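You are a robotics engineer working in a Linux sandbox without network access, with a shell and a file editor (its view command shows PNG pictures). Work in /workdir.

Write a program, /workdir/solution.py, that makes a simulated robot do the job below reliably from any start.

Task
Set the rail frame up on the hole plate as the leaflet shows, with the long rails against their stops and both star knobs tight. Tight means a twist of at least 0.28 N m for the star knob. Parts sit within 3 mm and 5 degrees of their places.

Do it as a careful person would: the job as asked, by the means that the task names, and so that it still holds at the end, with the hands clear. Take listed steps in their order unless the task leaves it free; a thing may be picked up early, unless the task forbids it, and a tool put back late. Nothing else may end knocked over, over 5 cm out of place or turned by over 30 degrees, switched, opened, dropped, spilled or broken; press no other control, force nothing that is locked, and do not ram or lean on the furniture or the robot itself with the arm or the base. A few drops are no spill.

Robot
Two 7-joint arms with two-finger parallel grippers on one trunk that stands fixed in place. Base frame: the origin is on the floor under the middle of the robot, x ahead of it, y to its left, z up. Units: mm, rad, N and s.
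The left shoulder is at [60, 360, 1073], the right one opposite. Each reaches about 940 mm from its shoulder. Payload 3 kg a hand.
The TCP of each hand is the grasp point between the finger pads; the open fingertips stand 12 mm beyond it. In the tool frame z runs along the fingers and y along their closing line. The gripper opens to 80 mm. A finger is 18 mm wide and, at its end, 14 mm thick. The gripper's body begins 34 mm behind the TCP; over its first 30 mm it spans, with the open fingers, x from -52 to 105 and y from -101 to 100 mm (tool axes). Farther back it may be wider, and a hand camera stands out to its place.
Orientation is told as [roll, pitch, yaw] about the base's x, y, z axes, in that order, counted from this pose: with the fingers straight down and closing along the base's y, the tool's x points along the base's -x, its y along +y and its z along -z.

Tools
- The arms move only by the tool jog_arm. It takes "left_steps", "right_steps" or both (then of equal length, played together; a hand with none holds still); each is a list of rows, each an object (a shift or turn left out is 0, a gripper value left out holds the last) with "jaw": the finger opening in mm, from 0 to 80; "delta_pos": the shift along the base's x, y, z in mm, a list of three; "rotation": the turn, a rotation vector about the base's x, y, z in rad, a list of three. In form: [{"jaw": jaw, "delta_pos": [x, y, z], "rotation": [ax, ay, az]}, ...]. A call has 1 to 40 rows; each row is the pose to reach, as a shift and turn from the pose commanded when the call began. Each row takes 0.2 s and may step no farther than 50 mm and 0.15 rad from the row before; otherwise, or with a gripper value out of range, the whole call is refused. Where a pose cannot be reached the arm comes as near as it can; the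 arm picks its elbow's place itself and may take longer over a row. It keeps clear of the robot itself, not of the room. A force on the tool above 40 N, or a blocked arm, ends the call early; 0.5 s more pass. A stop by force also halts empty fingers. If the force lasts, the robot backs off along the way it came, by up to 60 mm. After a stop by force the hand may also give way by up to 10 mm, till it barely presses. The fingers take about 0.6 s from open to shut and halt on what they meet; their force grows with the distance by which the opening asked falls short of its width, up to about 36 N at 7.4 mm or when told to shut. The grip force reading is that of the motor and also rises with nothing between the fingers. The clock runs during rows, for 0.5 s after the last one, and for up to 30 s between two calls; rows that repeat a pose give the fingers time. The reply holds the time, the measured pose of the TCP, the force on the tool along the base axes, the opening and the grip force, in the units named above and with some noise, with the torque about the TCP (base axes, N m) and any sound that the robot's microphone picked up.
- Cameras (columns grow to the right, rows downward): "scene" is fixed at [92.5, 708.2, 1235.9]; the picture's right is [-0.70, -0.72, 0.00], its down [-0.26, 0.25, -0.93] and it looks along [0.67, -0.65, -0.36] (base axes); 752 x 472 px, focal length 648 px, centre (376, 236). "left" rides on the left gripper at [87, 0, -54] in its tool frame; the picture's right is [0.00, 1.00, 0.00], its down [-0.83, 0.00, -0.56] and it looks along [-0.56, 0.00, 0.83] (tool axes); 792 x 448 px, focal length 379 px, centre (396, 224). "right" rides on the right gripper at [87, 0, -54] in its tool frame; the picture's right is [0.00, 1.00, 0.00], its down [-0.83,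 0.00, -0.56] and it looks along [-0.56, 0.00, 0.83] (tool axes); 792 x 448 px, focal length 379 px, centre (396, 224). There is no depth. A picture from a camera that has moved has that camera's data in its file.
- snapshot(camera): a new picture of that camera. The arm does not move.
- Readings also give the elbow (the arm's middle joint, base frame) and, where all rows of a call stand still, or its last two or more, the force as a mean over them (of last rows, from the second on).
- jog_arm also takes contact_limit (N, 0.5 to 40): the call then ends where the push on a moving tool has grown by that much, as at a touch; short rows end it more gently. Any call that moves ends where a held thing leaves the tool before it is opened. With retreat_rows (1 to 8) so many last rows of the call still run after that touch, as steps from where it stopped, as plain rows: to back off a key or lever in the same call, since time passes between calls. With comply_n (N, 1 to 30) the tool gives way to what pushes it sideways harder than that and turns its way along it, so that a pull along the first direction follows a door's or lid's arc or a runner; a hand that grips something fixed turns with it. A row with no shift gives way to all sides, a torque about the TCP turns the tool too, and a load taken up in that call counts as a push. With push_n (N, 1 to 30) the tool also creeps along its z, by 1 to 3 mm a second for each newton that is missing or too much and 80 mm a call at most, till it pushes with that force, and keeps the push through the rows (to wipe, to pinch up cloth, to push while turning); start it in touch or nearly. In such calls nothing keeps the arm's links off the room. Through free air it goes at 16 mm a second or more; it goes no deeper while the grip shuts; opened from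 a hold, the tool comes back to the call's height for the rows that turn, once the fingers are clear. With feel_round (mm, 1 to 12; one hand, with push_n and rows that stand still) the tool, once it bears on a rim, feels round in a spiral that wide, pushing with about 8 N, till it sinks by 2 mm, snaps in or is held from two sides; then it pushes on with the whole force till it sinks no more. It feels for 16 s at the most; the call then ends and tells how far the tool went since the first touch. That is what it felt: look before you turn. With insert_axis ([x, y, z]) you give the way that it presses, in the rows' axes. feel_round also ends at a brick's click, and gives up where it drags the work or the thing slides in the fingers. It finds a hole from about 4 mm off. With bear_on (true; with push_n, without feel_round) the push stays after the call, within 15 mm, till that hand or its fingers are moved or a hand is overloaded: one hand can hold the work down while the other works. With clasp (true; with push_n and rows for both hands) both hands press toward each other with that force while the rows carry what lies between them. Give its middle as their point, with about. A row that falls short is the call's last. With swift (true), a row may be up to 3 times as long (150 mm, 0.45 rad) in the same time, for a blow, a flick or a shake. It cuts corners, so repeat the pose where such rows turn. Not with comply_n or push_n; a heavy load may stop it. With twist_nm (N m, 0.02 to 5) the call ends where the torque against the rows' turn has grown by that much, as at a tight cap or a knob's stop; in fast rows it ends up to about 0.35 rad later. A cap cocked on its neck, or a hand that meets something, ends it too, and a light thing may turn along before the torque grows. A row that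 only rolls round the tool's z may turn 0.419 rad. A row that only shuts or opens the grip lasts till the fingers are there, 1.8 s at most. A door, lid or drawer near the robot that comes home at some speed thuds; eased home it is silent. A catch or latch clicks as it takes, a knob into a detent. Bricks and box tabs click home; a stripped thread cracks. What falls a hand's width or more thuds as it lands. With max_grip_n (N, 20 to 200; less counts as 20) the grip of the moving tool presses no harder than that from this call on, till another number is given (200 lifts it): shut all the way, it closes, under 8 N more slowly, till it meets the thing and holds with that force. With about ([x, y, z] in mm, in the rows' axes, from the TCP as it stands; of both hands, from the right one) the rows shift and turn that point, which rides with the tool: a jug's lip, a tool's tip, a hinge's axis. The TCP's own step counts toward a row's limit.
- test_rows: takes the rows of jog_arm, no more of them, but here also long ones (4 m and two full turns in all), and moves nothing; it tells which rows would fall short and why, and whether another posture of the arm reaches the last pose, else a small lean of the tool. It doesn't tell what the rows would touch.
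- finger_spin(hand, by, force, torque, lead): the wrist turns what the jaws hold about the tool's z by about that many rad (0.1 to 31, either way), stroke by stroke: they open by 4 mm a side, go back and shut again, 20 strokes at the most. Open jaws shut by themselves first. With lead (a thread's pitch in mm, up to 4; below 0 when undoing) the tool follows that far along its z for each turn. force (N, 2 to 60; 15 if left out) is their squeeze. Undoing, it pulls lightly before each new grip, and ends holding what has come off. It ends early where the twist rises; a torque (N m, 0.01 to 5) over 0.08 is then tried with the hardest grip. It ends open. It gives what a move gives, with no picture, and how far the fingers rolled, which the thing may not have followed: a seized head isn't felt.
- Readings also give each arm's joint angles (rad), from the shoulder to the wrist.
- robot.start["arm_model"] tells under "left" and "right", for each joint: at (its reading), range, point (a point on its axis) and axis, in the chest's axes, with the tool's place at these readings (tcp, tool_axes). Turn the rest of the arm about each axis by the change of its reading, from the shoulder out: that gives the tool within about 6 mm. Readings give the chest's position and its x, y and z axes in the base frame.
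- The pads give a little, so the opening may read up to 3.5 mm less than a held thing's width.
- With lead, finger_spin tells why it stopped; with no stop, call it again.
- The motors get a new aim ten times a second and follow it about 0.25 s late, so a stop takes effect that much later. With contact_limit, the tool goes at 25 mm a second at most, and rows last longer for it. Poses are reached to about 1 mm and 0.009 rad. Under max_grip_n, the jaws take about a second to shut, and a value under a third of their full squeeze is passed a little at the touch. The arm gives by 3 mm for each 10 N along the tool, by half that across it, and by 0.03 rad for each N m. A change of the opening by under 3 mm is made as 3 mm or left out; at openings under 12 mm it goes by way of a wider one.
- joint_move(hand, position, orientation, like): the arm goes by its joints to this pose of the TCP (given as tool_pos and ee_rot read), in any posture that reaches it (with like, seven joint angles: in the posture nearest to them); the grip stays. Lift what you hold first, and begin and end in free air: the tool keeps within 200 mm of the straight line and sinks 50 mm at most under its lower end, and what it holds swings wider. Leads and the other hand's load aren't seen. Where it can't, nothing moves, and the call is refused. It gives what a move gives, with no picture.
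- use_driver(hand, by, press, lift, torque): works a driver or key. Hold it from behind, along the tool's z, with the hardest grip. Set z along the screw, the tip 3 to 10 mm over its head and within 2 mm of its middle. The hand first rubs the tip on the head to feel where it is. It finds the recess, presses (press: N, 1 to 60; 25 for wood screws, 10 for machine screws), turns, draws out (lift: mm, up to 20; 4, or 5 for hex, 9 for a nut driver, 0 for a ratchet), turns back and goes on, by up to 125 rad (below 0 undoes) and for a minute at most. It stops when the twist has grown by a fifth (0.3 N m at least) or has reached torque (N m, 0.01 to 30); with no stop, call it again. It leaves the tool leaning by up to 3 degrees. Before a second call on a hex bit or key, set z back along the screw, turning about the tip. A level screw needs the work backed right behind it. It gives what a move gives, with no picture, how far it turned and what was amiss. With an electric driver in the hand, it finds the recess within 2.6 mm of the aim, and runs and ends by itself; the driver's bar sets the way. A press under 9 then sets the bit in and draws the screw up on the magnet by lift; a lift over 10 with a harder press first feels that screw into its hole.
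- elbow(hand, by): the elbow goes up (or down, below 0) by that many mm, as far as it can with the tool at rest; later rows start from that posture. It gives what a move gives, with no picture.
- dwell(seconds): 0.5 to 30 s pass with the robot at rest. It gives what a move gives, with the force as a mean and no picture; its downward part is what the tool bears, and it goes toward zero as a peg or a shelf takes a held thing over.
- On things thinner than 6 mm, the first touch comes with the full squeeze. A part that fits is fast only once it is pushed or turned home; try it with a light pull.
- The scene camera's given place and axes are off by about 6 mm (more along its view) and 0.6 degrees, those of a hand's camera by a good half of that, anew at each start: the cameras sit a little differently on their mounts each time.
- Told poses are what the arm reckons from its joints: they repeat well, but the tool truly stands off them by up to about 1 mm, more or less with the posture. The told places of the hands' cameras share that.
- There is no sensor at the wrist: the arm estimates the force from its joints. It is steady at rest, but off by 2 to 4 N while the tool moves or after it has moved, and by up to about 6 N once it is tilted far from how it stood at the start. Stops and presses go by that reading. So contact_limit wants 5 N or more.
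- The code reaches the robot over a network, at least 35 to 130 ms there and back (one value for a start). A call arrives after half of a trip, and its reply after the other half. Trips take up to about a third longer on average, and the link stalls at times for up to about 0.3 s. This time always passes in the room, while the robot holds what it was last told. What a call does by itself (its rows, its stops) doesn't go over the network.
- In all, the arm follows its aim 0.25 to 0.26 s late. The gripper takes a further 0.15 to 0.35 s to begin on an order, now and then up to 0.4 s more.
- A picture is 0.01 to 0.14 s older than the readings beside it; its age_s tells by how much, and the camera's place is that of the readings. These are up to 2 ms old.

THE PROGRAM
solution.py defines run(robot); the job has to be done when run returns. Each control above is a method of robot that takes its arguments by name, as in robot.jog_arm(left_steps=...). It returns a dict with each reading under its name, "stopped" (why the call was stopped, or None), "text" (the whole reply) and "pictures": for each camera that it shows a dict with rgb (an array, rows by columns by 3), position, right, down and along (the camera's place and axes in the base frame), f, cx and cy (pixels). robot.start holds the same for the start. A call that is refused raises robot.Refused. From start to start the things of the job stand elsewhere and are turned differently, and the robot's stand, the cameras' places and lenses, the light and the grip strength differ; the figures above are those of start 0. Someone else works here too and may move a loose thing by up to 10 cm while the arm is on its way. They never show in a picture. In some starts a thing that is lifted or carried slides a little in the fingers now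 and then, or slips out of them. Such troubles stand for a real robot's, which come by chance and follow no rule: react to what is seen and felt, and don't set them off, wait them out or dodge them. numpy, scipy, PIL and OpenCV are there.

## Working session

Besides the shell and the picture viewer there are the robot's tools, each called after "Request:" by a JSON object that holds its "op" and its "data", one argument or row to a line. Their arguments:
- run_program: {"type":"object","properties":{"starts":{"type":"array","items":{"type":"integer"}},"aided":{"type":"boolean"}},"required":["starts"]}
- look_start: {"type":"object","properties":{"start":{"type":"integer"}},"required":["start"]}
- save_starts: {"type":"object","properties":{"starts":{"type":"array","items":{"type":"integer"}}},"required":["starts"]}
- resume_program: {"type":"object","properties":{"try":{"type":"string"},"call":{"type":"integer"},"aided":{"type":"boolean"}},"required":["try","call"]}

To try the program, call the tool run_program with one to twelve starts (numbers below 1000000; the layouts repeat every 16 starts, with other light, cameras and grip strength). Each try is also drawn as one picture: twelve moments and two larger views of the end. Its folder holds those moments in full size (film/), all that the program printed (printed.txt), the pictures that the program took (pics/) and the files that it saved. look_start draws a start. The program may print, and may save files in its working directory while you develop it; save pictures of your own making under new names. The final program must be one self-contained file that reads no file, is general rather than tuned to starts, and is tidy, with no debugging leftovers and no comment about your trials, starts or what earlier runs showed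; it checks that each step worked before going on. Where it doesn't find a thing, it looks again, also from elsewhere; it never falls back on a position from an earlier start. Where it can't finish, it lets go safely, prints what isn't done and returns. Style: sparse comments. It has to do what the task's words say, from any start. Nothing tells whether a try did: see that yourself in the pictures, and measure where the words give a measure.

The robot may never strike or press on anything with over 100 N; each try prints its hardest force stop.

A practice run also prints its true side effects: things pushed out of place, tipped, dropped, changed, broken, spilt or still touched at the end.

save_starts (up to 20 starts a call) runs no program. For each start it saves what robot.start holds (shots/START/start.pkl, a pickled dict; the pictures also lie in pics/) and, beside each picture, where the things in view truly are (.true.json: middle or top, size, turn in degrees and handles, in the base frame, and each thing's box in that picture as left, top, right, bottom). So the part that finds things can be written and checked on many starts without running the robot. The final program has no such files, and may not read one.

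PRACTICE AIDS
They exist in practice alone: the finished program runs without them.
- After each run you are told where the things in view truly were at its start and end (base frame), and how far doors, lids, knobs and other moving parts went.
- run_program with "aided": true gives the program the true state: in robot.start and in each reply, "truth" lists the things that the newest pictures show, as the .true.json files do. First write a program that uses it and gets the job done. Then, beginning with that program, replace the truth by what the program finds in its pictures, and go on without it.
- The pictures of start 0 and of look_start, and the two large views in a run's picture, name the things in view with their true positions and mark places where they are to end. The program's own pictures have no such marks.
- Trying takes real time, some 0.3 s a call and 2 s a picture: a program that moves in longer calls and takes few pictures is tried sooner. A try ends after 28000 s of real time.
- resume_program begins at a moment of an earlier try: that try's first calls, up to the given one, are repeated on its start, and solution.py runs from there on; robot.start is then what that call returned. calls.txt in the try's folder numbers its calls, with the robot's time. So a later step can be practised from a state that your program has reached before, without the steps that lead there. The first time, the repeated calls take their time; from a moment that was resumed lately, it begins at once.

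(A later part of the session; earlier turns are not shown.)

```bash
cd /workdir && ls && wc -l src/* && cat build.sh && cat src/a_head.py src/b_shapes.py
```

```text
base.py
build.sh
dev.py
e1.py
e2.py
ev.sh
geo.py
montage.py
pics
runs
sheet.py
shots
solution.py
src
src_v1
src_v2
start0
t_bias.py
t_cal.py
t_case.py
t_det.py
t_det2.py
t_dim.py
t_drops.py
t_hand.py
t_held.py
t_held2.py
t_leaf.py
t_list.py
t_long.py
t_plan.py
t_plan2.py
t_plan3.py
t_plate.py
t_rack.py
t_shape.py
t_shape2.py
t_slips.py
t_tip.py
t_wash.py
tmp
  100 src/a_head.py
  151 src/b_shapes.py
   83 src/c_picture.py
  108 src/d_plate.py
  230 src/e_fit.py
  165 src/f_hand.py
   85 src/g_plan.py
  178 src/h_cell.py
  458 src/i_job.py
   53 src/x_debug.py
   42 src/y_drop.py
   27 src/y_r4.py
   68 src/y_t.py
   15 src/z_run.py
 1763 total
#!/bin/bash
# build.sh [runfile] : development build; build.sh final : the program without debugging lines
cd /workdir/src
if [ "$1" = final ]; then cat [a-w]_*.py z_run.py | grep -v '#D$' > ../solution.py
else cat [a-w]_*.py x_debug.py ${1:-z_run.py} > ../solution.py; fi
python -m pyflakes ../solution.py 2>/dev/null; python -c "compile(open('../solution.py').read(),'s','exec')"
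"""Sets the rail frame up on the hole plate, in the order of the leaflet.

Both hand cameras are calibrated on the plate's hole grid. Every part is found by fitting its
outline to a picture, is measured again in the fingers, and is checked after it is let go.
Poses are 4 x 4 matrices in mm, counted from the middle of the plate's top: x away from the
robot, y to its left. A part's origin is the middle of its underside.
"""
import itertools

import cv2
import numpy as np
from scipy.optimize import least_squares
from scipy.spatial.transform import Rotation

UP = np.array([0.0, 0.0, 1.0])
TABLE = -28.0
FINGERS_DOWN = np.diag([-1.0, 1.0, -1.0])


class Trouble(Exception):
    """The job cannot go on."""


class Setback(Trouble):
    """A step did not work out, but may be tried again."""


# ---------------------------------------------------------------- poses

def turn(x=0.0, y=0.0, z=0.0):
    return Rotation.from_rotvec([x, y, z]).as_matrix()


def rotvec(R):
    return Rotation.from_matrix(R).as_rotvec()


def pose(p=(0, 0, 0), R=np.eye(3)):
    T = np.eye(4)
    T[:3, :3], T[:3, 3] = R, p
    return T


def inverse(T):
    return pose(-T[:3, :3].T @ T[:3, 3], T[:3, :3].T)


def apply(T, points):
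    return np.asarray(points, float) @ T[:3, :3].T + T[:3, 3]


def shifted(T, shift):
    return pose(T[:3, 3] + shift, T[:3, :3])


def raised(T, height):
    return shifted(T, height * UP)


def spun(T, angle):
    return T @ pose(R=turn(z=angle))


def drawn_back(T, distance):
    return T @ pose([0, 0, -distance])


def moved_in(frame, change, T):
    return frame @ change @ inverse(frame) @ T


def heading(T):
    return np.arctan2(T[1, 0], T[0, 0])


def apart(A, B):
    return np.linalg.norm(A[:2, 3] - B[:2, 3])


def askew(A, B):
    return np.linalg.norm(rotvec(A[:3, :3] @ B[:3, :3].T))


def lean(T):
    return np.arccos(np.clip(T[2, 2], -1, 1))


def wrap(angle, period=2 * np.pi):
    return (angle + period / 2) % period - period / 2


def unit(v):
    return v / (np.linalg.norm(v, axis=-1, keepdims=True) + 1e-12)


def aim(yaw, tilt):
    """Tool axes: `yaw` is where the camera stands from the fingers, `tilt` raises that side."""
    return turn(z=yaw) @ turn(y=-tilt) @ turn(z=np.pi) @ FINGERS_DOWN


# ---------------------------------------------------------------- shapes

def circle(radius, z=0.0, count=56):
    a = np.linspace(0, 2 * np.pi, count, endpoint=False)
    return np.c_[radius * np.cos(a), radius * np.sin(a), np.full(count, float(z))]


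def lattice(xs, ys, zs):
    return np.stack(np.meshgrid(xs, ys, zs, indexing='ij'), -1).reshape(-1, 3).astype(float)


def line(a, b, group, spacing=3.0):
    count = max(2, int(np.linalg.norm(np.subtract(b, a)) / spacing))
    along = unit(np.subtract(b, a, dtype=float))
    return np.c_[np.linspace(a, b, count + 2)[1:-1], np.tile([*along, group], (count, 1))]


def box_points(low, high, spacing):
    return lattice(*(np.linspace(a, b, int((b - a) / spacing) + 2) for a, b in zip(low, high)))


def loop(points, group=None):
    quarters = 4 * np.arange(len(points)) // len(points)
    along = unit(np.roll(points, -1, 0) - np.roll(points, 1, 0))
    return np.c_[points, along, quarters if group is None else np.full(len(points), group)]


class Shape:
    """A kind of part. `edges` has rows of a point, a direction and the side that it belongs to."""
    MARCH = np.cumsum(np.linspace(0.9, 4.0, 22))
    rounded = None

    def hides(self, points, eye):
        along = points[:, None] + unit(eye - points)[:, None] * self.MARCH[:, None]
        return (self.depth(along) > 0.12).any(1)

    def outline(self, eye):
        rows = np.vstack([self.edges, *self.flanks(eye)])
        points = rows[:, :3]
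        faint = (points[:, 2] == self.rounded) & (self.depth(points + 3 * unit(points - eye)) > 0.3)
        return rows[~self.hides(points, eye) & ~faint]

    def flanks(self, eye):
        return []

    def rests(self):
        """The poses in which it can lie on a level at height 0, upright first."""
        poses = [pose(R=turn(*tumble)) for tumble in [(0, 0), *self.tumbles]]
        return [raised(T, -apply(T, self.cloud)[:, 2].min()) for T in poses]


class Turned(Shape):
    LOBE_DEPTH = 2.8

    def __init__(self, name, colour, profile, rims, hole=0.0, lobes=0, rounded=None, lying=None):
        self.name, self.colour, self.lobes, self.rounded = name, colour, lobes, rounded
        self.tumbles = [(0, lying), (0, np.pi)] if lying else []
        self.z, self.r = np.array(profile, float).T
        self.height = self.z[-1]
        self.length = self.width = 2 * self.r.max()
        self.period = 2 * np.pi / lobes if lobes else 0.0
        bore = [loop(circle(hole / 2, self.height, 28), 4)] if hole else []
        self.edges = np.vstack([loop(self.rim(*profile[i])) for i in rims] + bore)
        self.skin = np.vstack([circle(0.7 * r, z, 12) for z, r in profile[rims[0]:]])
        self.cloud = np.vstack([circle(np.interp(z, self.z, self.r), z, 16)
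                                for z in np.linspace(0, self.height, 10)] + [self.height * UP])

    def lobed(self, radius):
        return (radius > 15) * bool(self.lobes)

    def rim(self, z, radius):
        points = circle(radius, z, 84 if self.lobes else 56)
        wave = np.sin(self.lobes / 2 * np.arctan2(points[:, 1], points[:, 0])) ** 2
        points[:, :2] *= 1 - self.lobed(radius) * self.LOBE_DEPTH / radius * wave[:, None]
        return points

    def depth(self, points):
        z = points[..., 2]
        radius = np.interp(z, self.z, self.r)
        inward = radius - self.LOBE_DEPTH * self.lobed(radius) - np.hypot(points[..., 0], points[..., 1])
        return np.minimum(inward, np.minimum(z, self.height - z))

    def flanks(self, eye):
        lines, away = [], np.hypot(*eye[:2])
        for z0, z1, r, r1 in zip(self.z, self.z[1:], self.r, self.r[1:]):
            if r == r1 < away and z1 - z0 > 5 and not self.lobed(r):
                for a in np.arctan2(eye[1], eye[0]) + np.arccos(r / away) * np.array([-1, 1]):
                    ends = ([r * np.cos(a), r * np.sin(a), z] for z in (z0, z1))
                    lines.append(line(*ends, a // (np.pi / 2) % 4, 1.5))
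        return lines


class Block(Shape):
    def __init__(self, name, colour, length, width, height, hole=0.0, bevel=0.0):
        self.name, self.colour, self.period = name, colour, np.pi
        self.length, self.width, self.height = length, width, height
        self.tumbles = [(np.pi / 2, 0)] if bevel else []
        self.half = np.array([length, width - 2 * bevel, height]) / 2
        corners = np.array([[1, 1], [-1, 1], [-1, -1], [1, -1]]) * self.half[:2]
        lines = [loop(circle(hole / 2, height, 28), 4)] if hole else []
        for side, (a, b) in enumerate(zip(corners, np.roll(corners, 1, 0))):
            spacing = max(2.0, np.linalg.norm(a - b) / 50)
            lines += [line([*a, height], [*b, height], side, spacing),
                      line([*a, 0], [*b, 0], side, 3 * spacing), line([*a, 0], [*a, height], side, 7.0)]
        self.edges = np.vstack(lines)
        self.skin = lattice(np.linspace(-0.45, 0.45, 30) * length, np.array([-0.3, 0.3]) * width, height)
        sides = (np.linspace(-n / 2, n / 2, int(n / 9) + 2) for n in (length, width))
        self.cloud = lattice(*sides, [0, height])

    def depth(self, points):
        return (self.half - np.abs(points - self.half * UP)).min(-1)


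SHANK = [(0, 6.85), (1.1, 7.85), (20, 7.85)]
PIN = Turned('stop pin', 'blue', SHANK + [(20, 12.5), (53, 12.5), (58, 10)], rims=(3, 4, 5, 1), rounded=53,
             lying=np.pi / 2)
POST = Turned('earth post', 'orange', SHANK + [(20, 13), (28, 13), (28, 8), (54, 8), (54, 11), (62, 11), (64, 9)],
              rims=(3, 4, 7, 8, 9, 1), lying=1.63)
WASHER = Turned('washer', 'grey', [(0, 14.5), (0.5, 15), (7.3, 15), (8, 14.5)], rims=(1, 3), hole=12)
KNOB = Turned('star knob', 'black', [(0, 11), (20, 11), (20, 18), (23, 21), (32, 21), (35, 18)],
              rims=(0, 3, 4, 5), lobes=7, lying=1.2)
STUD = Turned('stud', 'grey', [(0, 5), (62, 5), (63, 4)], rims=(1, 2))
SHORT_RAIL = Block('short rail', 'bright', 93, 40, 30, hole=11, bevel=0.6)
LONG_RAIL = Block('long rail', 'bright', 324, 40, 30, bevel=0.6)
BAR = Block('clamp bar', 'orange', 160, 25, 12, hole=11)
RACK = Block('pin rack', None, 194, 94, 26)
PLATE = Block('plate', None, 250, 400, 28)
PEGS = (PIN, POST)


def turned_like(place, T, shape):
    """A place, turned about the part's own upright as nearly like T as its shape allows."""
    twist = heading(inverse(place) @ T)
    return spun(place, twist - wrap(twist, np.pi) if isinstance(shape, Block) else twist)


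class Part:
    """`pose` is where it lies, if known; `place` is where it was set; `lost` is where it went missing."""

    def __init__(self, shape, where=None):
        self.shape, self.pose = shape, where
        self.place = self.lost = None

    def lose(self, near):
        self.pose, self.place, self.lost = None, None, near

    @property
    def fallen(self):
        return bool(self.shape.tumbles) and lean(self.pose) > 0.6
```

```bash
cd /workdir && cat src/c_picture.py src/d_plate.py src/e_fit.py
```

```text
# ---------------------------------------------------------------- pictures

CAMERA_ON_TOOL = pose([86.5, 0, -52.8], turn(y=-0.5972) @ turn(z=np.pi / 2))


def finger_boxes(jaw):
    """The two fingers as boxes (low corner, high corner) in the tool frame."""
    half = jaw / 2
    boxes = [([-10, half, -13], [10, half + 14.5, 12]), ([-10.5, half + 2, -36], [10.5, half + 27, -14])]
    return boxes + [([lo[0], -hi[1], lo[2]], [hi[0], -lo[1], hi[2]]) for lo, hi in boxes]


def sample(image, uv):
    flat = np.asarray(uv, np.float32).reshape(-1, 2)
    padded = np.pad(flat, ((0, -len(flat) % 1024 or 1024), (0, 0))).reshape(-1, 1024, 2)
    values = cv2.remap(image, padded, None, cv2.INTER_LINEAR, borderMode=cv2.BORDER_REPLICATE)
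    tail = image.shape[2:]
    return values.reshape(-1, *tail)[:len(flat)].reshape(*np.shape(uv)[:-1], *tail)


def edge_tensor(tone):
    gx, gy = (cv2.Sobel(tone, cv2.CV_32F, *order, scale=0.125) for order in ((1, 0), (0, 1)))
    return np.dstack([(gx * gx).sum(2), (gx * gy).sum(2), (gy * gy).sum(2)])


def edge_strength(tensor, nx, ny):
    """Colour step across the normal (nx, ny), less half of that along the edge."""
    xx, xy, yy = np.moveaxis(tensor, -1, 0)
    across = np.maximum(nx * nx * xx + 2 * nx * ny * xy + ny * ny * yy, 0)
    return np.maximum(np.sqrt(across) - 0.5 * np.sqrt(np.maximum(xx + yy - across, 0)), 0)


class Picture:
    def __init__(self, raw, jaw, mount=np.zeros(6), frame=np.eye(4)):
        self.raw = raw  #D
        self.jaw = jaw
        self.f, self.centre = raw['f'], np.array([raw['cx'], raw['cy']])
        self.size = np.array(raw['rgb'].shape[1::-1])
        axes = np.stack([raw['right'], raw['down'], raw['along']], 1)
        self.told = inverse(frame) @ pose(raw['position'], Rotation.from_matrix(axes).as_matrix())
        self.tool = self.told @ inverse(CAMERA_ON_TOOL)
        self.rgb = cv2.GaussianBlur(raw['rgb'].astype(np.float32), (0, 0), 0.8)
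        r, g, b = np.moveaxis(np.log(self.rgb + 20), -1, 0)
        chroma = cv2.GaussianBlur(np.dstack([r - g, b - g]), (0, 0), 0.7)
        self.tone = np.dstack([(r + g + b) / 3, 1.5 * chroma])
        self.tensor, self.linear = edge_tensor(self.tone), edge_tensor(self.rgb)
        self.grain = np.sqrt(np.median(self.tensor[..., 0] + self.tensor[..., 2]))
        self.correct(mount)
        self.unhidden = np.ones(self.rgb.shape[:2], np.float32)
        for box in finger_boxes(jaw):
            corners = self.project(apply(self.tool, lattice(*zip(*box))))
            cv2.fillConvexPoly(self.unhidden, cv2.convexHull(np.rint(corners).astype(np.int32)), 0.0)
        self.unhidden = cv2.erode(self.unhidden, np.ones((7, 7), np.uint8))

    def correct(self, mount):
        self.camera = self.told @ pose(mount[:3], turn(*mount[3:]))
        self.eye = self.camera[:3, 3]

    def project(self, points):
        q = (points - self.eye) @ self.camera[:3, :3]
        return self.centre + self.f * q[..., :2] / np.maximum(q[..., 2:], 1.0)

    def on_level(self, uv, z):
        rays = np.c_[(uv - self.centre) / self.f, np.ones(len(uv))] @ self.camera[:3, :3].T
        return self.eye + rays * (z - self.eye[2]) / rays[:, 2:]

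    def clearness(self, strength):
        return strength ** 2 / (strength ** 2 + (0.006 + self.grain) ** 2)

    def shows(self, points, border=4):
        """Which points lie in the picture and not behind a finger."""
        uv = self.project(points)
        seen = ((uv > border) & (uv < self.size - 1 - border)).all(-1)
        to_tool = inverse(self.tool)
        eye = apply(to_tool, self.eye)
        step = 1 / (apply(to_tool, points) - eye + 1e-9)
        for lo, hi in finger_boxes(self.jaw):
            a, b = (np.array(lo) - 0.8 - eye) * step, (np.array(hi) + 0.8 - eye) * step
            enter, leave = np.minimum(a, b).max(-1), np.maximum(a, b).min(-1)
            seen &= (enter > leave) | (enter > 1)
        return seen


# ---------------------------------------------------------------- the plate

PITCH = 50.0
HOLES = np.array([[x, y, 0] for x in range(-100, 101, 50) for y in range(-175, 176, 50)
                  if (x, abs(y)) != (0, 75)], float)


def dark_spots(picture):
    grey = picture.rgb.mean(2)
    ground = cv2.medianBlur(grey.astype(np.uint8), 61).astype(np.float32)
    spots = []
    mask = (grey + 3 < 0.68 * (ground + 3)).astype(np.uint8)
    for contour in cv2.findContours(mask, cv2.RETR_EXTERNAL, cv2.CHAIN_APPROX_NONE)[0]:
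        area = cv2.contourArea(contour)
        if 20 < area < 2000 and len(contour) > 5:
            middle, (a, b), _ = cv2.fitEllipse(contour)
            if min(a, b) > 0.45 * max(a, b) and area > 0.88 * np.pi * a * b / 4:
                spots.append(middle)
    return np.array(spots).reshape(-1, 2)


def find_plate(picture):
    """The plate's pose from its hole grid alone; the pitch gives the height."""
    spots = dark_spots(picture)
    if len(spots) < 25:
        return None
    q = picture.on_level(spots, picture.eye[2] - 1)[:, :2] - picture.eye[:2]
    steps = q[:, None] - q
    length = np.linalg.norm(steps, axis=2) + 9 * np.eye(len(q))
    steps = steps[np.abs(length / np.median(length.min(1)) - 1.02) < 0.1]
    yaw = np.angle(np.exp(4j * np.arctan2(steps[:, 1], steps[:, 0])).sum()) / 4
    depth = PITCH / np.linalg.norm(steps, axis=1).mean()
    R = turn(z=yaw)
    q = depth * q @ R[:2, :2]
    middles = (q[:, None] - HOLES[:, :2]).reshape(-1, 2)
    votes = (np.linalg.norm(middles[:, None] - middles, axis=2) < 9).sum(1)
    off = np.linalg.norm(middles - middles[votes.argmax()], axis=1)
    if votes.max() < 28 or votes[off > 25].max() > votes.max() - 3:
        return None
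    return pose(picture.eye + R @ np.r_[middles[off < 9].mean(0), -depth], R)


def measure_holes(picture, plate, search):
    """The holes that show as dark discs: their places on the plate and in the picture."""
    angles = np.linspace(0, 2 * np.pi, 40, endpoint=False)
    ring = np.stack([np.cos(angles), np.sin(angles), 0 * angles], 1)
    design = np.c_[ring[:, :2], np.ones(len(ring))]
    grey = picture.rgb.mean(2)
    found = []
    for hole in HOLES:
        middle, radius = apply(plate, hole), 8.0
        if not picture.shows(middle + 10 * ring).all():
            continue
        for span in (search, 1.5, 1.5):
            radii = radius + np.linspace(-span, span, 61)
            profile = sample(grey, picture.project(middle + ring[:, None] * radii[:, None]))
            rise = np.gradient(cv2.GaussianBlur(profile, (21, 1), 9 / span), axis=1)
            reach, weight = radii[rise.argmax(1)], np.ones(len(ring))
            for _ in range(6):
                x = np.linalg.lstsq(design * weight[:, None], reach * weight, rcond=None)[0]
                miss = design @ x - reach
                weight = 1 / np.sqrt(1 + (miss / 0.2) ** 2)
            middle, radius = middle + [x[0], x[1], 0], x[2]
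        if np.mean(np.abs(miss) < 0.35) > 0.7 and 7.3 < radius < 8.7:
            found.append(np.r_[hole, picture.project(middle)])
    found = np.array(found).reshape(-1, 5)
    return found[:, :3], found[:, 3:]


def snap_to_spots(picture, plate):
    """The plate, shifted by less than half a pitch so that its holes meet the dark spots."""
    spots = picture.on_level(dark_spots(picture), plate[2, 3])
    shifts = (spots[:, None] - apply(plate, HOLES)).reshape(-1, 3)
    shifts = shifts[np.linalg.norm(shifts, axis=1) < 0.4 * PITCH]
    return shifted(plate, np.median(shifts, axis=0)) if len(shifts) > 4 else plate


def calibrate(pictures, plate):
    """The camera's error on its mount, the plate's pose and the median miss in pixels."""
    def plate_at(x):
        return pose(x[6:9], turn(z=x[9]))

    def misses(x):
        rows = []
        for picture, (holes, uv) in zip(pictures, views):
            picture.correct(x[:6])
            rows.append((picture.project(apply(plate_at(x), holes)) - uv).ravel())
        return np.concatenate(rows + [x[:6] / [30, 30, 30, 0.05, 0.05, 0.05]])

    x = np.r_[np.zeros(6), plate[:3, 3], heading(plate)]
    views = [measure_holes(p, snap_to_spots(p, plate), 4.5) for p in pictures]
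    for _ in range(2):
        x = least_squares(misses, x, loss='soft_l1', f_scale=0.4, x_scale='jac').x
        miss = np.median(np.abs(misses(x)))
        views = [measure_holes(p, plate_at(x), 2.0) for p in pictures]
    if sum(len(holes) > 7 for holes, _ in views) < 4:
        miss = np.inf
    return x[:6], plate_at(x), miss


def plate_offset(picture):
    """How far from where it is reckoned the plate appears in one picture."""
    holes, uv = measure_holes(picture, np.eye(4), 2.0)
    if len(holes) < 3:
        return np.zeros(3)
    return np.median(picture.on_level(uv, 0.0) - holes, axis=0)


# ---------------------------------------------------------------- finding parts

def resting(slide=20.0, rise=0.6, tip=1e-4):
    """How far a part that lies on something may be from a guess: three shifts, three turns."""
    return np.array([slide, slide, rise, tip, tip, 0.3])


def convincing(shape, score):
    """A long rail's sides match anywhere along it, so it needs a score that its ends must share in."""
    return score > (0.58 if shape is LONG_RAIL else 0.42 if isinstance(shape, Block) else 0.35)


def seen_edges(picture, shape, T, covers=()):
    """A part's visible edge points, with their normals in the picture, pixels to a mm and sides."""
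    rows = shape.outline(apply(inverse(T), picture.eye))
    points = apply(T, rows[:, :3])
    step = picture.project(points + rows[:, 3:6] @ T[:3, :3].T) - picture.project(points)
    scale = picture.f / np.maximum((points - picture.eye) @ picture.camera[:3, 2], 1)
    keep = picture.shows(points) & (np.linalg.norm(step, axis=1) > 0.2 * scale)
    if shape in PEGS and T[2, 3] < -17 and lean(T) < 0.3:
        keep &= rows[:, 2] >= 20
    for cover in covers:
        back = inverse(cover.pose)
        keep &= ~cover.shape.hides(apply(back, points), apply(back, picture.eye))
    return points[keep], unit(step[keep]) @ [[0, 1], [-1, 0]], scale[keep], rows[keep, 6]


def nearest_edges(picture, uv, normals, reach):
    """For each point, the offset in pixels to the likeliest edge within reach, and its clearness."""
    def strength(tensor, offsets):
        values = sample(tensor, uv[:, None] + normals[:, None] * offsets[..., None])
        return edge_strength(values, normals[:, :1], normals[:, 1:])

    shares = np.linspace(-1, 1, 41)
    profile = strength(picture.tensor, reach[:, None] * shares)
    inner = profile[:, 1:-1]
    clear = picture.clearness(inner) * ((inner >= profile[:, :-2]) & (inner > profile[:, 2:]))
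    best = (clear * np.sqrt(inner) * np.exp(-1.2 * shares[1:-1] ** 2)).argmax(1)
    offset = shares[best + 1] * reach
    for _ in range(2):
        fan = offset[:, None] + np.linspace(-1.5, 1.5, 7)
        mass = strength(picture.linear, fan) ** 3 + 1e-9
        offset = (fan * mass).sum(1) / mass.sum(1)
    return offset, clear[np.arange(len(uv)), best]


def fit(pictures, shape, guess, spread, frame=None, reach=4.0, covers=()):
    """Fits a part's outline; returns its pose and how well the pictures bear it out, from 0 to 1.

    `spread` says how freely it may shift along and turn about the axes of `frame`.
    """
    frame = pose(guess[:3, 3]) if frame is None else frame
    x, T = np.zeros(6), guess
    for span in np.geomspace(reach, 0.8, 6):
        found = []
        for picture in pictures:
            points, normals, scale, sides = seen_edges(picture, shape, T, covers)
            if len(points) < 12:
                continue
            uv, width = picture.project(points), np.maximum(span * scale, 2.5)
            push = np.stack([10 * ((picture.project(points + 0.1 * axis) - uv) * normals).sum(1)
                             for axis in frame[:3, :3].T], 1)
            slope = np.c_[push, np.cross(apply(inverse(frame), points), push)]
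            found.append((slope, *nearest_edges(picture, uv, normals, width), width, sides))
        if not found:
            return guess, 0.0
        slope, offset, clear, width, sides = map(np.concatenate, zip(*found))
        step = np.zeros(6)
        for soft in (1.0, 0.5, 0.3, 0.25, 0.25):
            weight = 0.3 * clear / (1 + ((offset - slope @ step) / (soft * width)) ** 2) ** 2
            normal = slope.T @ (slope * weight[:, None]) + np.diag(spread ** -2.0)
            step = np.linalg.solve(normal, slope.T @ (weight * offset) - x / spread ** 2)
        x = x + step
        T = moved_in(frame, pose(x[:3], turn(*x[3:])), guess)
    support = clear * np.exp(-((offset - slope @ step) / (0.5 * width)) ** 2)
    weakest = min([support[sides == k].mean() for k in range(5) if (sides == k).sum() > 7] + [support.mean()])
    return T, 0.6 * support.mean() + 0.4 * weakest


def locate(pictures, shape, guess, spread, covers=()):
    """Like `fit`, but also tries a knob's lobes at other angles and a long rail farther along itself."""
    guesses = [spun(guess, k * shape.period / 4) for k in range(4)] if shape is KNOB else [guess]
    fits = [fit(pictures, shape, T, spread, covers=covers) for T in guesses]
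    if shape is LONG_RAIL and 0.25 < fits[0][1] < 0.65:
        fits += [fit(pictures, shape, fits[0][0] @ pose([along, 0, 0]), spread, covers=covers)
                 for along in range(-57, 58, 6)]
    T, score = max(fits, key=lambda found: found[1])
    twist = heading(inverse(guess) @ T)
    return spun(T, wrap(twist, shape.period) - twist if shape.period else 0), score


def triangulate(pictures, shape, guess, covers):
    """A stray part's pose from several pictures; the first gave the guess, at an unsure height and lean."""
    sight = (pictures[0].eye - guess[:3, 3]) / (pictures[0].eye[2] - guess[2, 3])
    middle, free = pose(apply(guess, shape.height / 2 * UP)), resting(6.0, 4.0, 0.15)
    steep = min(0.3, 30 / shape.length)
    guesses = [shifted(guess, rise * sight) for rise in (0, 6, -6, 12, -12, 19)]
    guesses += [moved_in(middle, pose(rise * sight, turn(steep * np.cos(a), steep * np.sin(a))), guess)
                for rise in (-3, 7) for a in np.arange(6) * np.pi / 3]
    T = max((fit(pictures, shape, T, free, covers=covers) for T in guesses), key=lambda found: found[1])[0]
    T, score = locate(pictures, shape, T, free, covers)
    if lean(T) < 0.12:
        level, merit = locate(pictures, shape, pose(T[:3, 3], turn(z=heading(T))), resting(3.0, 3.0), covers)
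        if merit > score - 0.04:
            return level, merit
    return T, score


def held_at(picture, shape, expected):
    """A held part's pose in the tool frame; it may have slid down or swung between the pads."""
    guess, across = picture.tool @ expected, picture.tool[:3, 1]
    frame = pose(picture.tool[:3, 3], turn(z=np.arctan2(-across[0], across[1])))
    firm, slack = np.array([[0.8, 0.5, 0.8, 0.008, 0.012, 0.008], [0.8, 0.5, 3.0, 0.008, 0.05, 0.008]])
    T, score = fit([picture], shape, guess, firm, frame, reach=2.5)
    first = score  #D
    score += 0.03
    for drop, swing in itertools.product((0, 3, 6, 10, -3), (0, -0.08, 0.08, -0.17, 0.17, -0.28, 0.28)):
        other = moved_in(frame, pose(-drop * UP, turn(y=swing)), guess)
        for reach in (3.0, 1.5):
            other, merit = fit([picture], shape, other, slack, frame, reach)
            if merit < score - 0.15:
                break
        merit -= 0.003 * abs(drop) + 0.1 * abs(swing)
        if merit > score:
            T, score = other, merit
    change = inverse(frame) @ T @ inverse(guess) @ frame  #D
    note('grip', shape.name, change[:3, 3], 1000 * rotvec(change[:3, :3]), round(first, 2), round(score, 2))  #D
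    overlay(picture, shape, T, 'grip')  #D
    return inverse(picture.tool) @ T


def coloured_right(picture, shape, T):
    points = apply(T, shape.skin)
    points = points[picture.shows(points)]
    if len(points) < 0.25 * len(shape.skin):
        return False
    light, red, blue = sample(picture.tone, picture.project(points)).T
    warmth, light = red - blue, light - np.median(picture.tone[::4, ::4, 0])
    if shape.colour is None:
        return True
    if shape.colour == 'blue':
        return np.mean(warmth < -0.5) > 0.3
    if shape.colour == 'orange':
        return np.mean(warmth > 0.55) > 0.25
    lit = {'black': light < 0, 'bright': light > -0.2, 'grey': True}[shape.colour]
    return np.mean((np.abs(warmth) < 0.55) & lit) > 0.65


def top_view(picture, level, cell):
    """Edge clearness in twelve directions on a level, as maps over x and y, and their corner."""
    corners = picture.on_level(np.array([[0, 0], [1, 0], [0, 1], [1, 1]]) * picture.size, level)[:, :2]
    low = np.maximum(corners.min(0), picture.eye[:2] - 420)
    high = np.minimum(corners.max(0), picture.eye[:2] + 420)
    xs, ys = (np.arange(a, b, cell) for a, b in zip(low, high))
    uv = picture.project(lattice(xs, ys, level)).reshape(len(xs), len(ys), 2)
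    by_x, by_y = np.gradient(uv, axis=0), np.gradient(uv, axis=1)
    tensor = sample(cv2.GaussianBlur(picture.tensor, (0, 0), 0.8), uv)
    inside = ((uv > 2) & (uv < picture.size - 3)).all(-1) & (sample(picture.unhidden, uv) > 0.5)
    maps = []
    for angle in np.arange(12) * np.pi / 12:
        along = unit(np.cos(angle) * by_x + np.sin(angle) * by_y).astype(np.float32)
        strength = edge_strength(tensor, along[..., 1], -along[..., 0])
        maps.append(np.where(inside, picture.clearness(0.5 * strength), 0.2))
    return np.array(maps, np.float32), low


def top_matches(picture, shape, rest, count=14):
    """Poses, like `rest` but shifted and turned on its level, at which a part's top matches best."""
    lying = isinstance(shape, Turned) and abs(rest[2, 2]) < 0.9
    cell = 1.5 if shape.length > 50 or lying else 1.0
    rows = shape.outline(apply(inverse(rest), 2000 * UP))
    rows = np.c_[apply(rest, rows[:, :3]), rows[:, 3:6] @ rest[:3, :3].T]
    rows = rows[rows[:, 2] > rows[:, 2].max() - (30 if lying else 5.5 if rest[2, 2] > 0 else 22)]
    rows = rows[::max(1, len(rows) // 60)]
    maps, low = top_view(picture, rows[:, 2].mean(), cell)
    extent = np.linalg.norm(rows[:, :2], axis=1).max()
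    pad = int(extent / cell) + 2
    nx, ny = maps.shape[1:]
    maps = np.pad(maps, ((0, 0), (pad, pad), (pad, pad)), constant_values=0.2)
    best, best_yaw = np.zeros((2, nx, ny), np.float32)
    for yaw in np.arange(0, 2 * np.pi if lying else shape.period + 1e-6, (3.0 if lying else 1.5) * cell / extent):
        places = np.rint(rows[:, :3] @ turn(z=yaw).T / cell).astype(int) + pad
        bins = np.rint((np.arctan2(rows[:, 4], rows[:, 3]) + yaw) * 12 / np.pi).astype(int) % 12
        total = np.zeros((nx, ny), np.float32)
        for (i, j, _), k in zip(places, bins):
            total += maps[k, i:i + nx, j:j + ny]
        best_yaw[total > best] = yaw
        best = np.maximum(best, total)
    peaks = np.argwhere((best == cv2.dilate(best, np.ones((13, 13), np.uint8))) & (best > 0.3 * len(rows)))
    peaks = peaks[np.argsort(-best[tuple(peaks.T)])[:count]]
    return [pose([*(low + cell * at), 0], turn(z=best_yaw[tuple(at)])) @ rest for at in peaks]


def in_view(picture, shape, T):
    return picture.shows(apply(T, shape.cloud)).mean()


def sightings(picture, shape, rests, spread):
    """The parts of one kind that a picture shows, as (pose, score), the surest first."""
    guesses = [T for rest in rests for T in top_matches(picture, shape, rest)]
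    fits = [locate([picture], shape, T, spread) for T in guesses if in_view(picture, shape, T) > 0.7]
    return sorted(((T, score) for T, score in fits if score > 0.3 and coloured_right(picture, shape, T)),
                  key=lambda found: -found[1])


def find_leaflet(picture):
    """Points on the leaflet's leaning board, from where its white foot meets the table."""
    xs, ys = np.arange(120, 300, 2.0), np.arange(-420, 420, 2.0)
    points = lattice(xs, ys, TABLE)
    light = sample(picture.tone, picture.project(points))[:, 0]
    shown = picture.shows(points)
    middle = np.percentile(light[shown], [25, 92]).mean()
    white = (shown & (light > middle)).reshape(len(xs), len(ys))
    foot = np.c_[xs[white.argmax(0)], ys][white.any(0)]
    best = foot[:0]
    for skew in np.arange(-0.4, 0.4, 0.01):
        across = foot @ [1, -skew]
        on_line = np.abs(across[:, None] - across) < 3
        if len(foot) and on_line.sum(1).max() > len(best):
            best = foot[on_line[on_line.sum(1).argmax()]]
    if len(best) < 120:
        return None
    skew, offset = np.polyfit(best[:, 1], best[:, 0], 1)
    ends = np.percentile(best[:, 1], [1, 99])
    half = max(215, 430 - (ends[1] - ends[0]) / 2 - 10)
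    board = lattice(0, np.arange(-half, half, 12), np.arange(0, 280, 10))
    board[:, 0] = 0.553 * board[:, 2]
    return apply(pose([offset + skew * ends.mean(), ends.mean(), TABLE], turn(z=-np.arctan(skew))), board)
```

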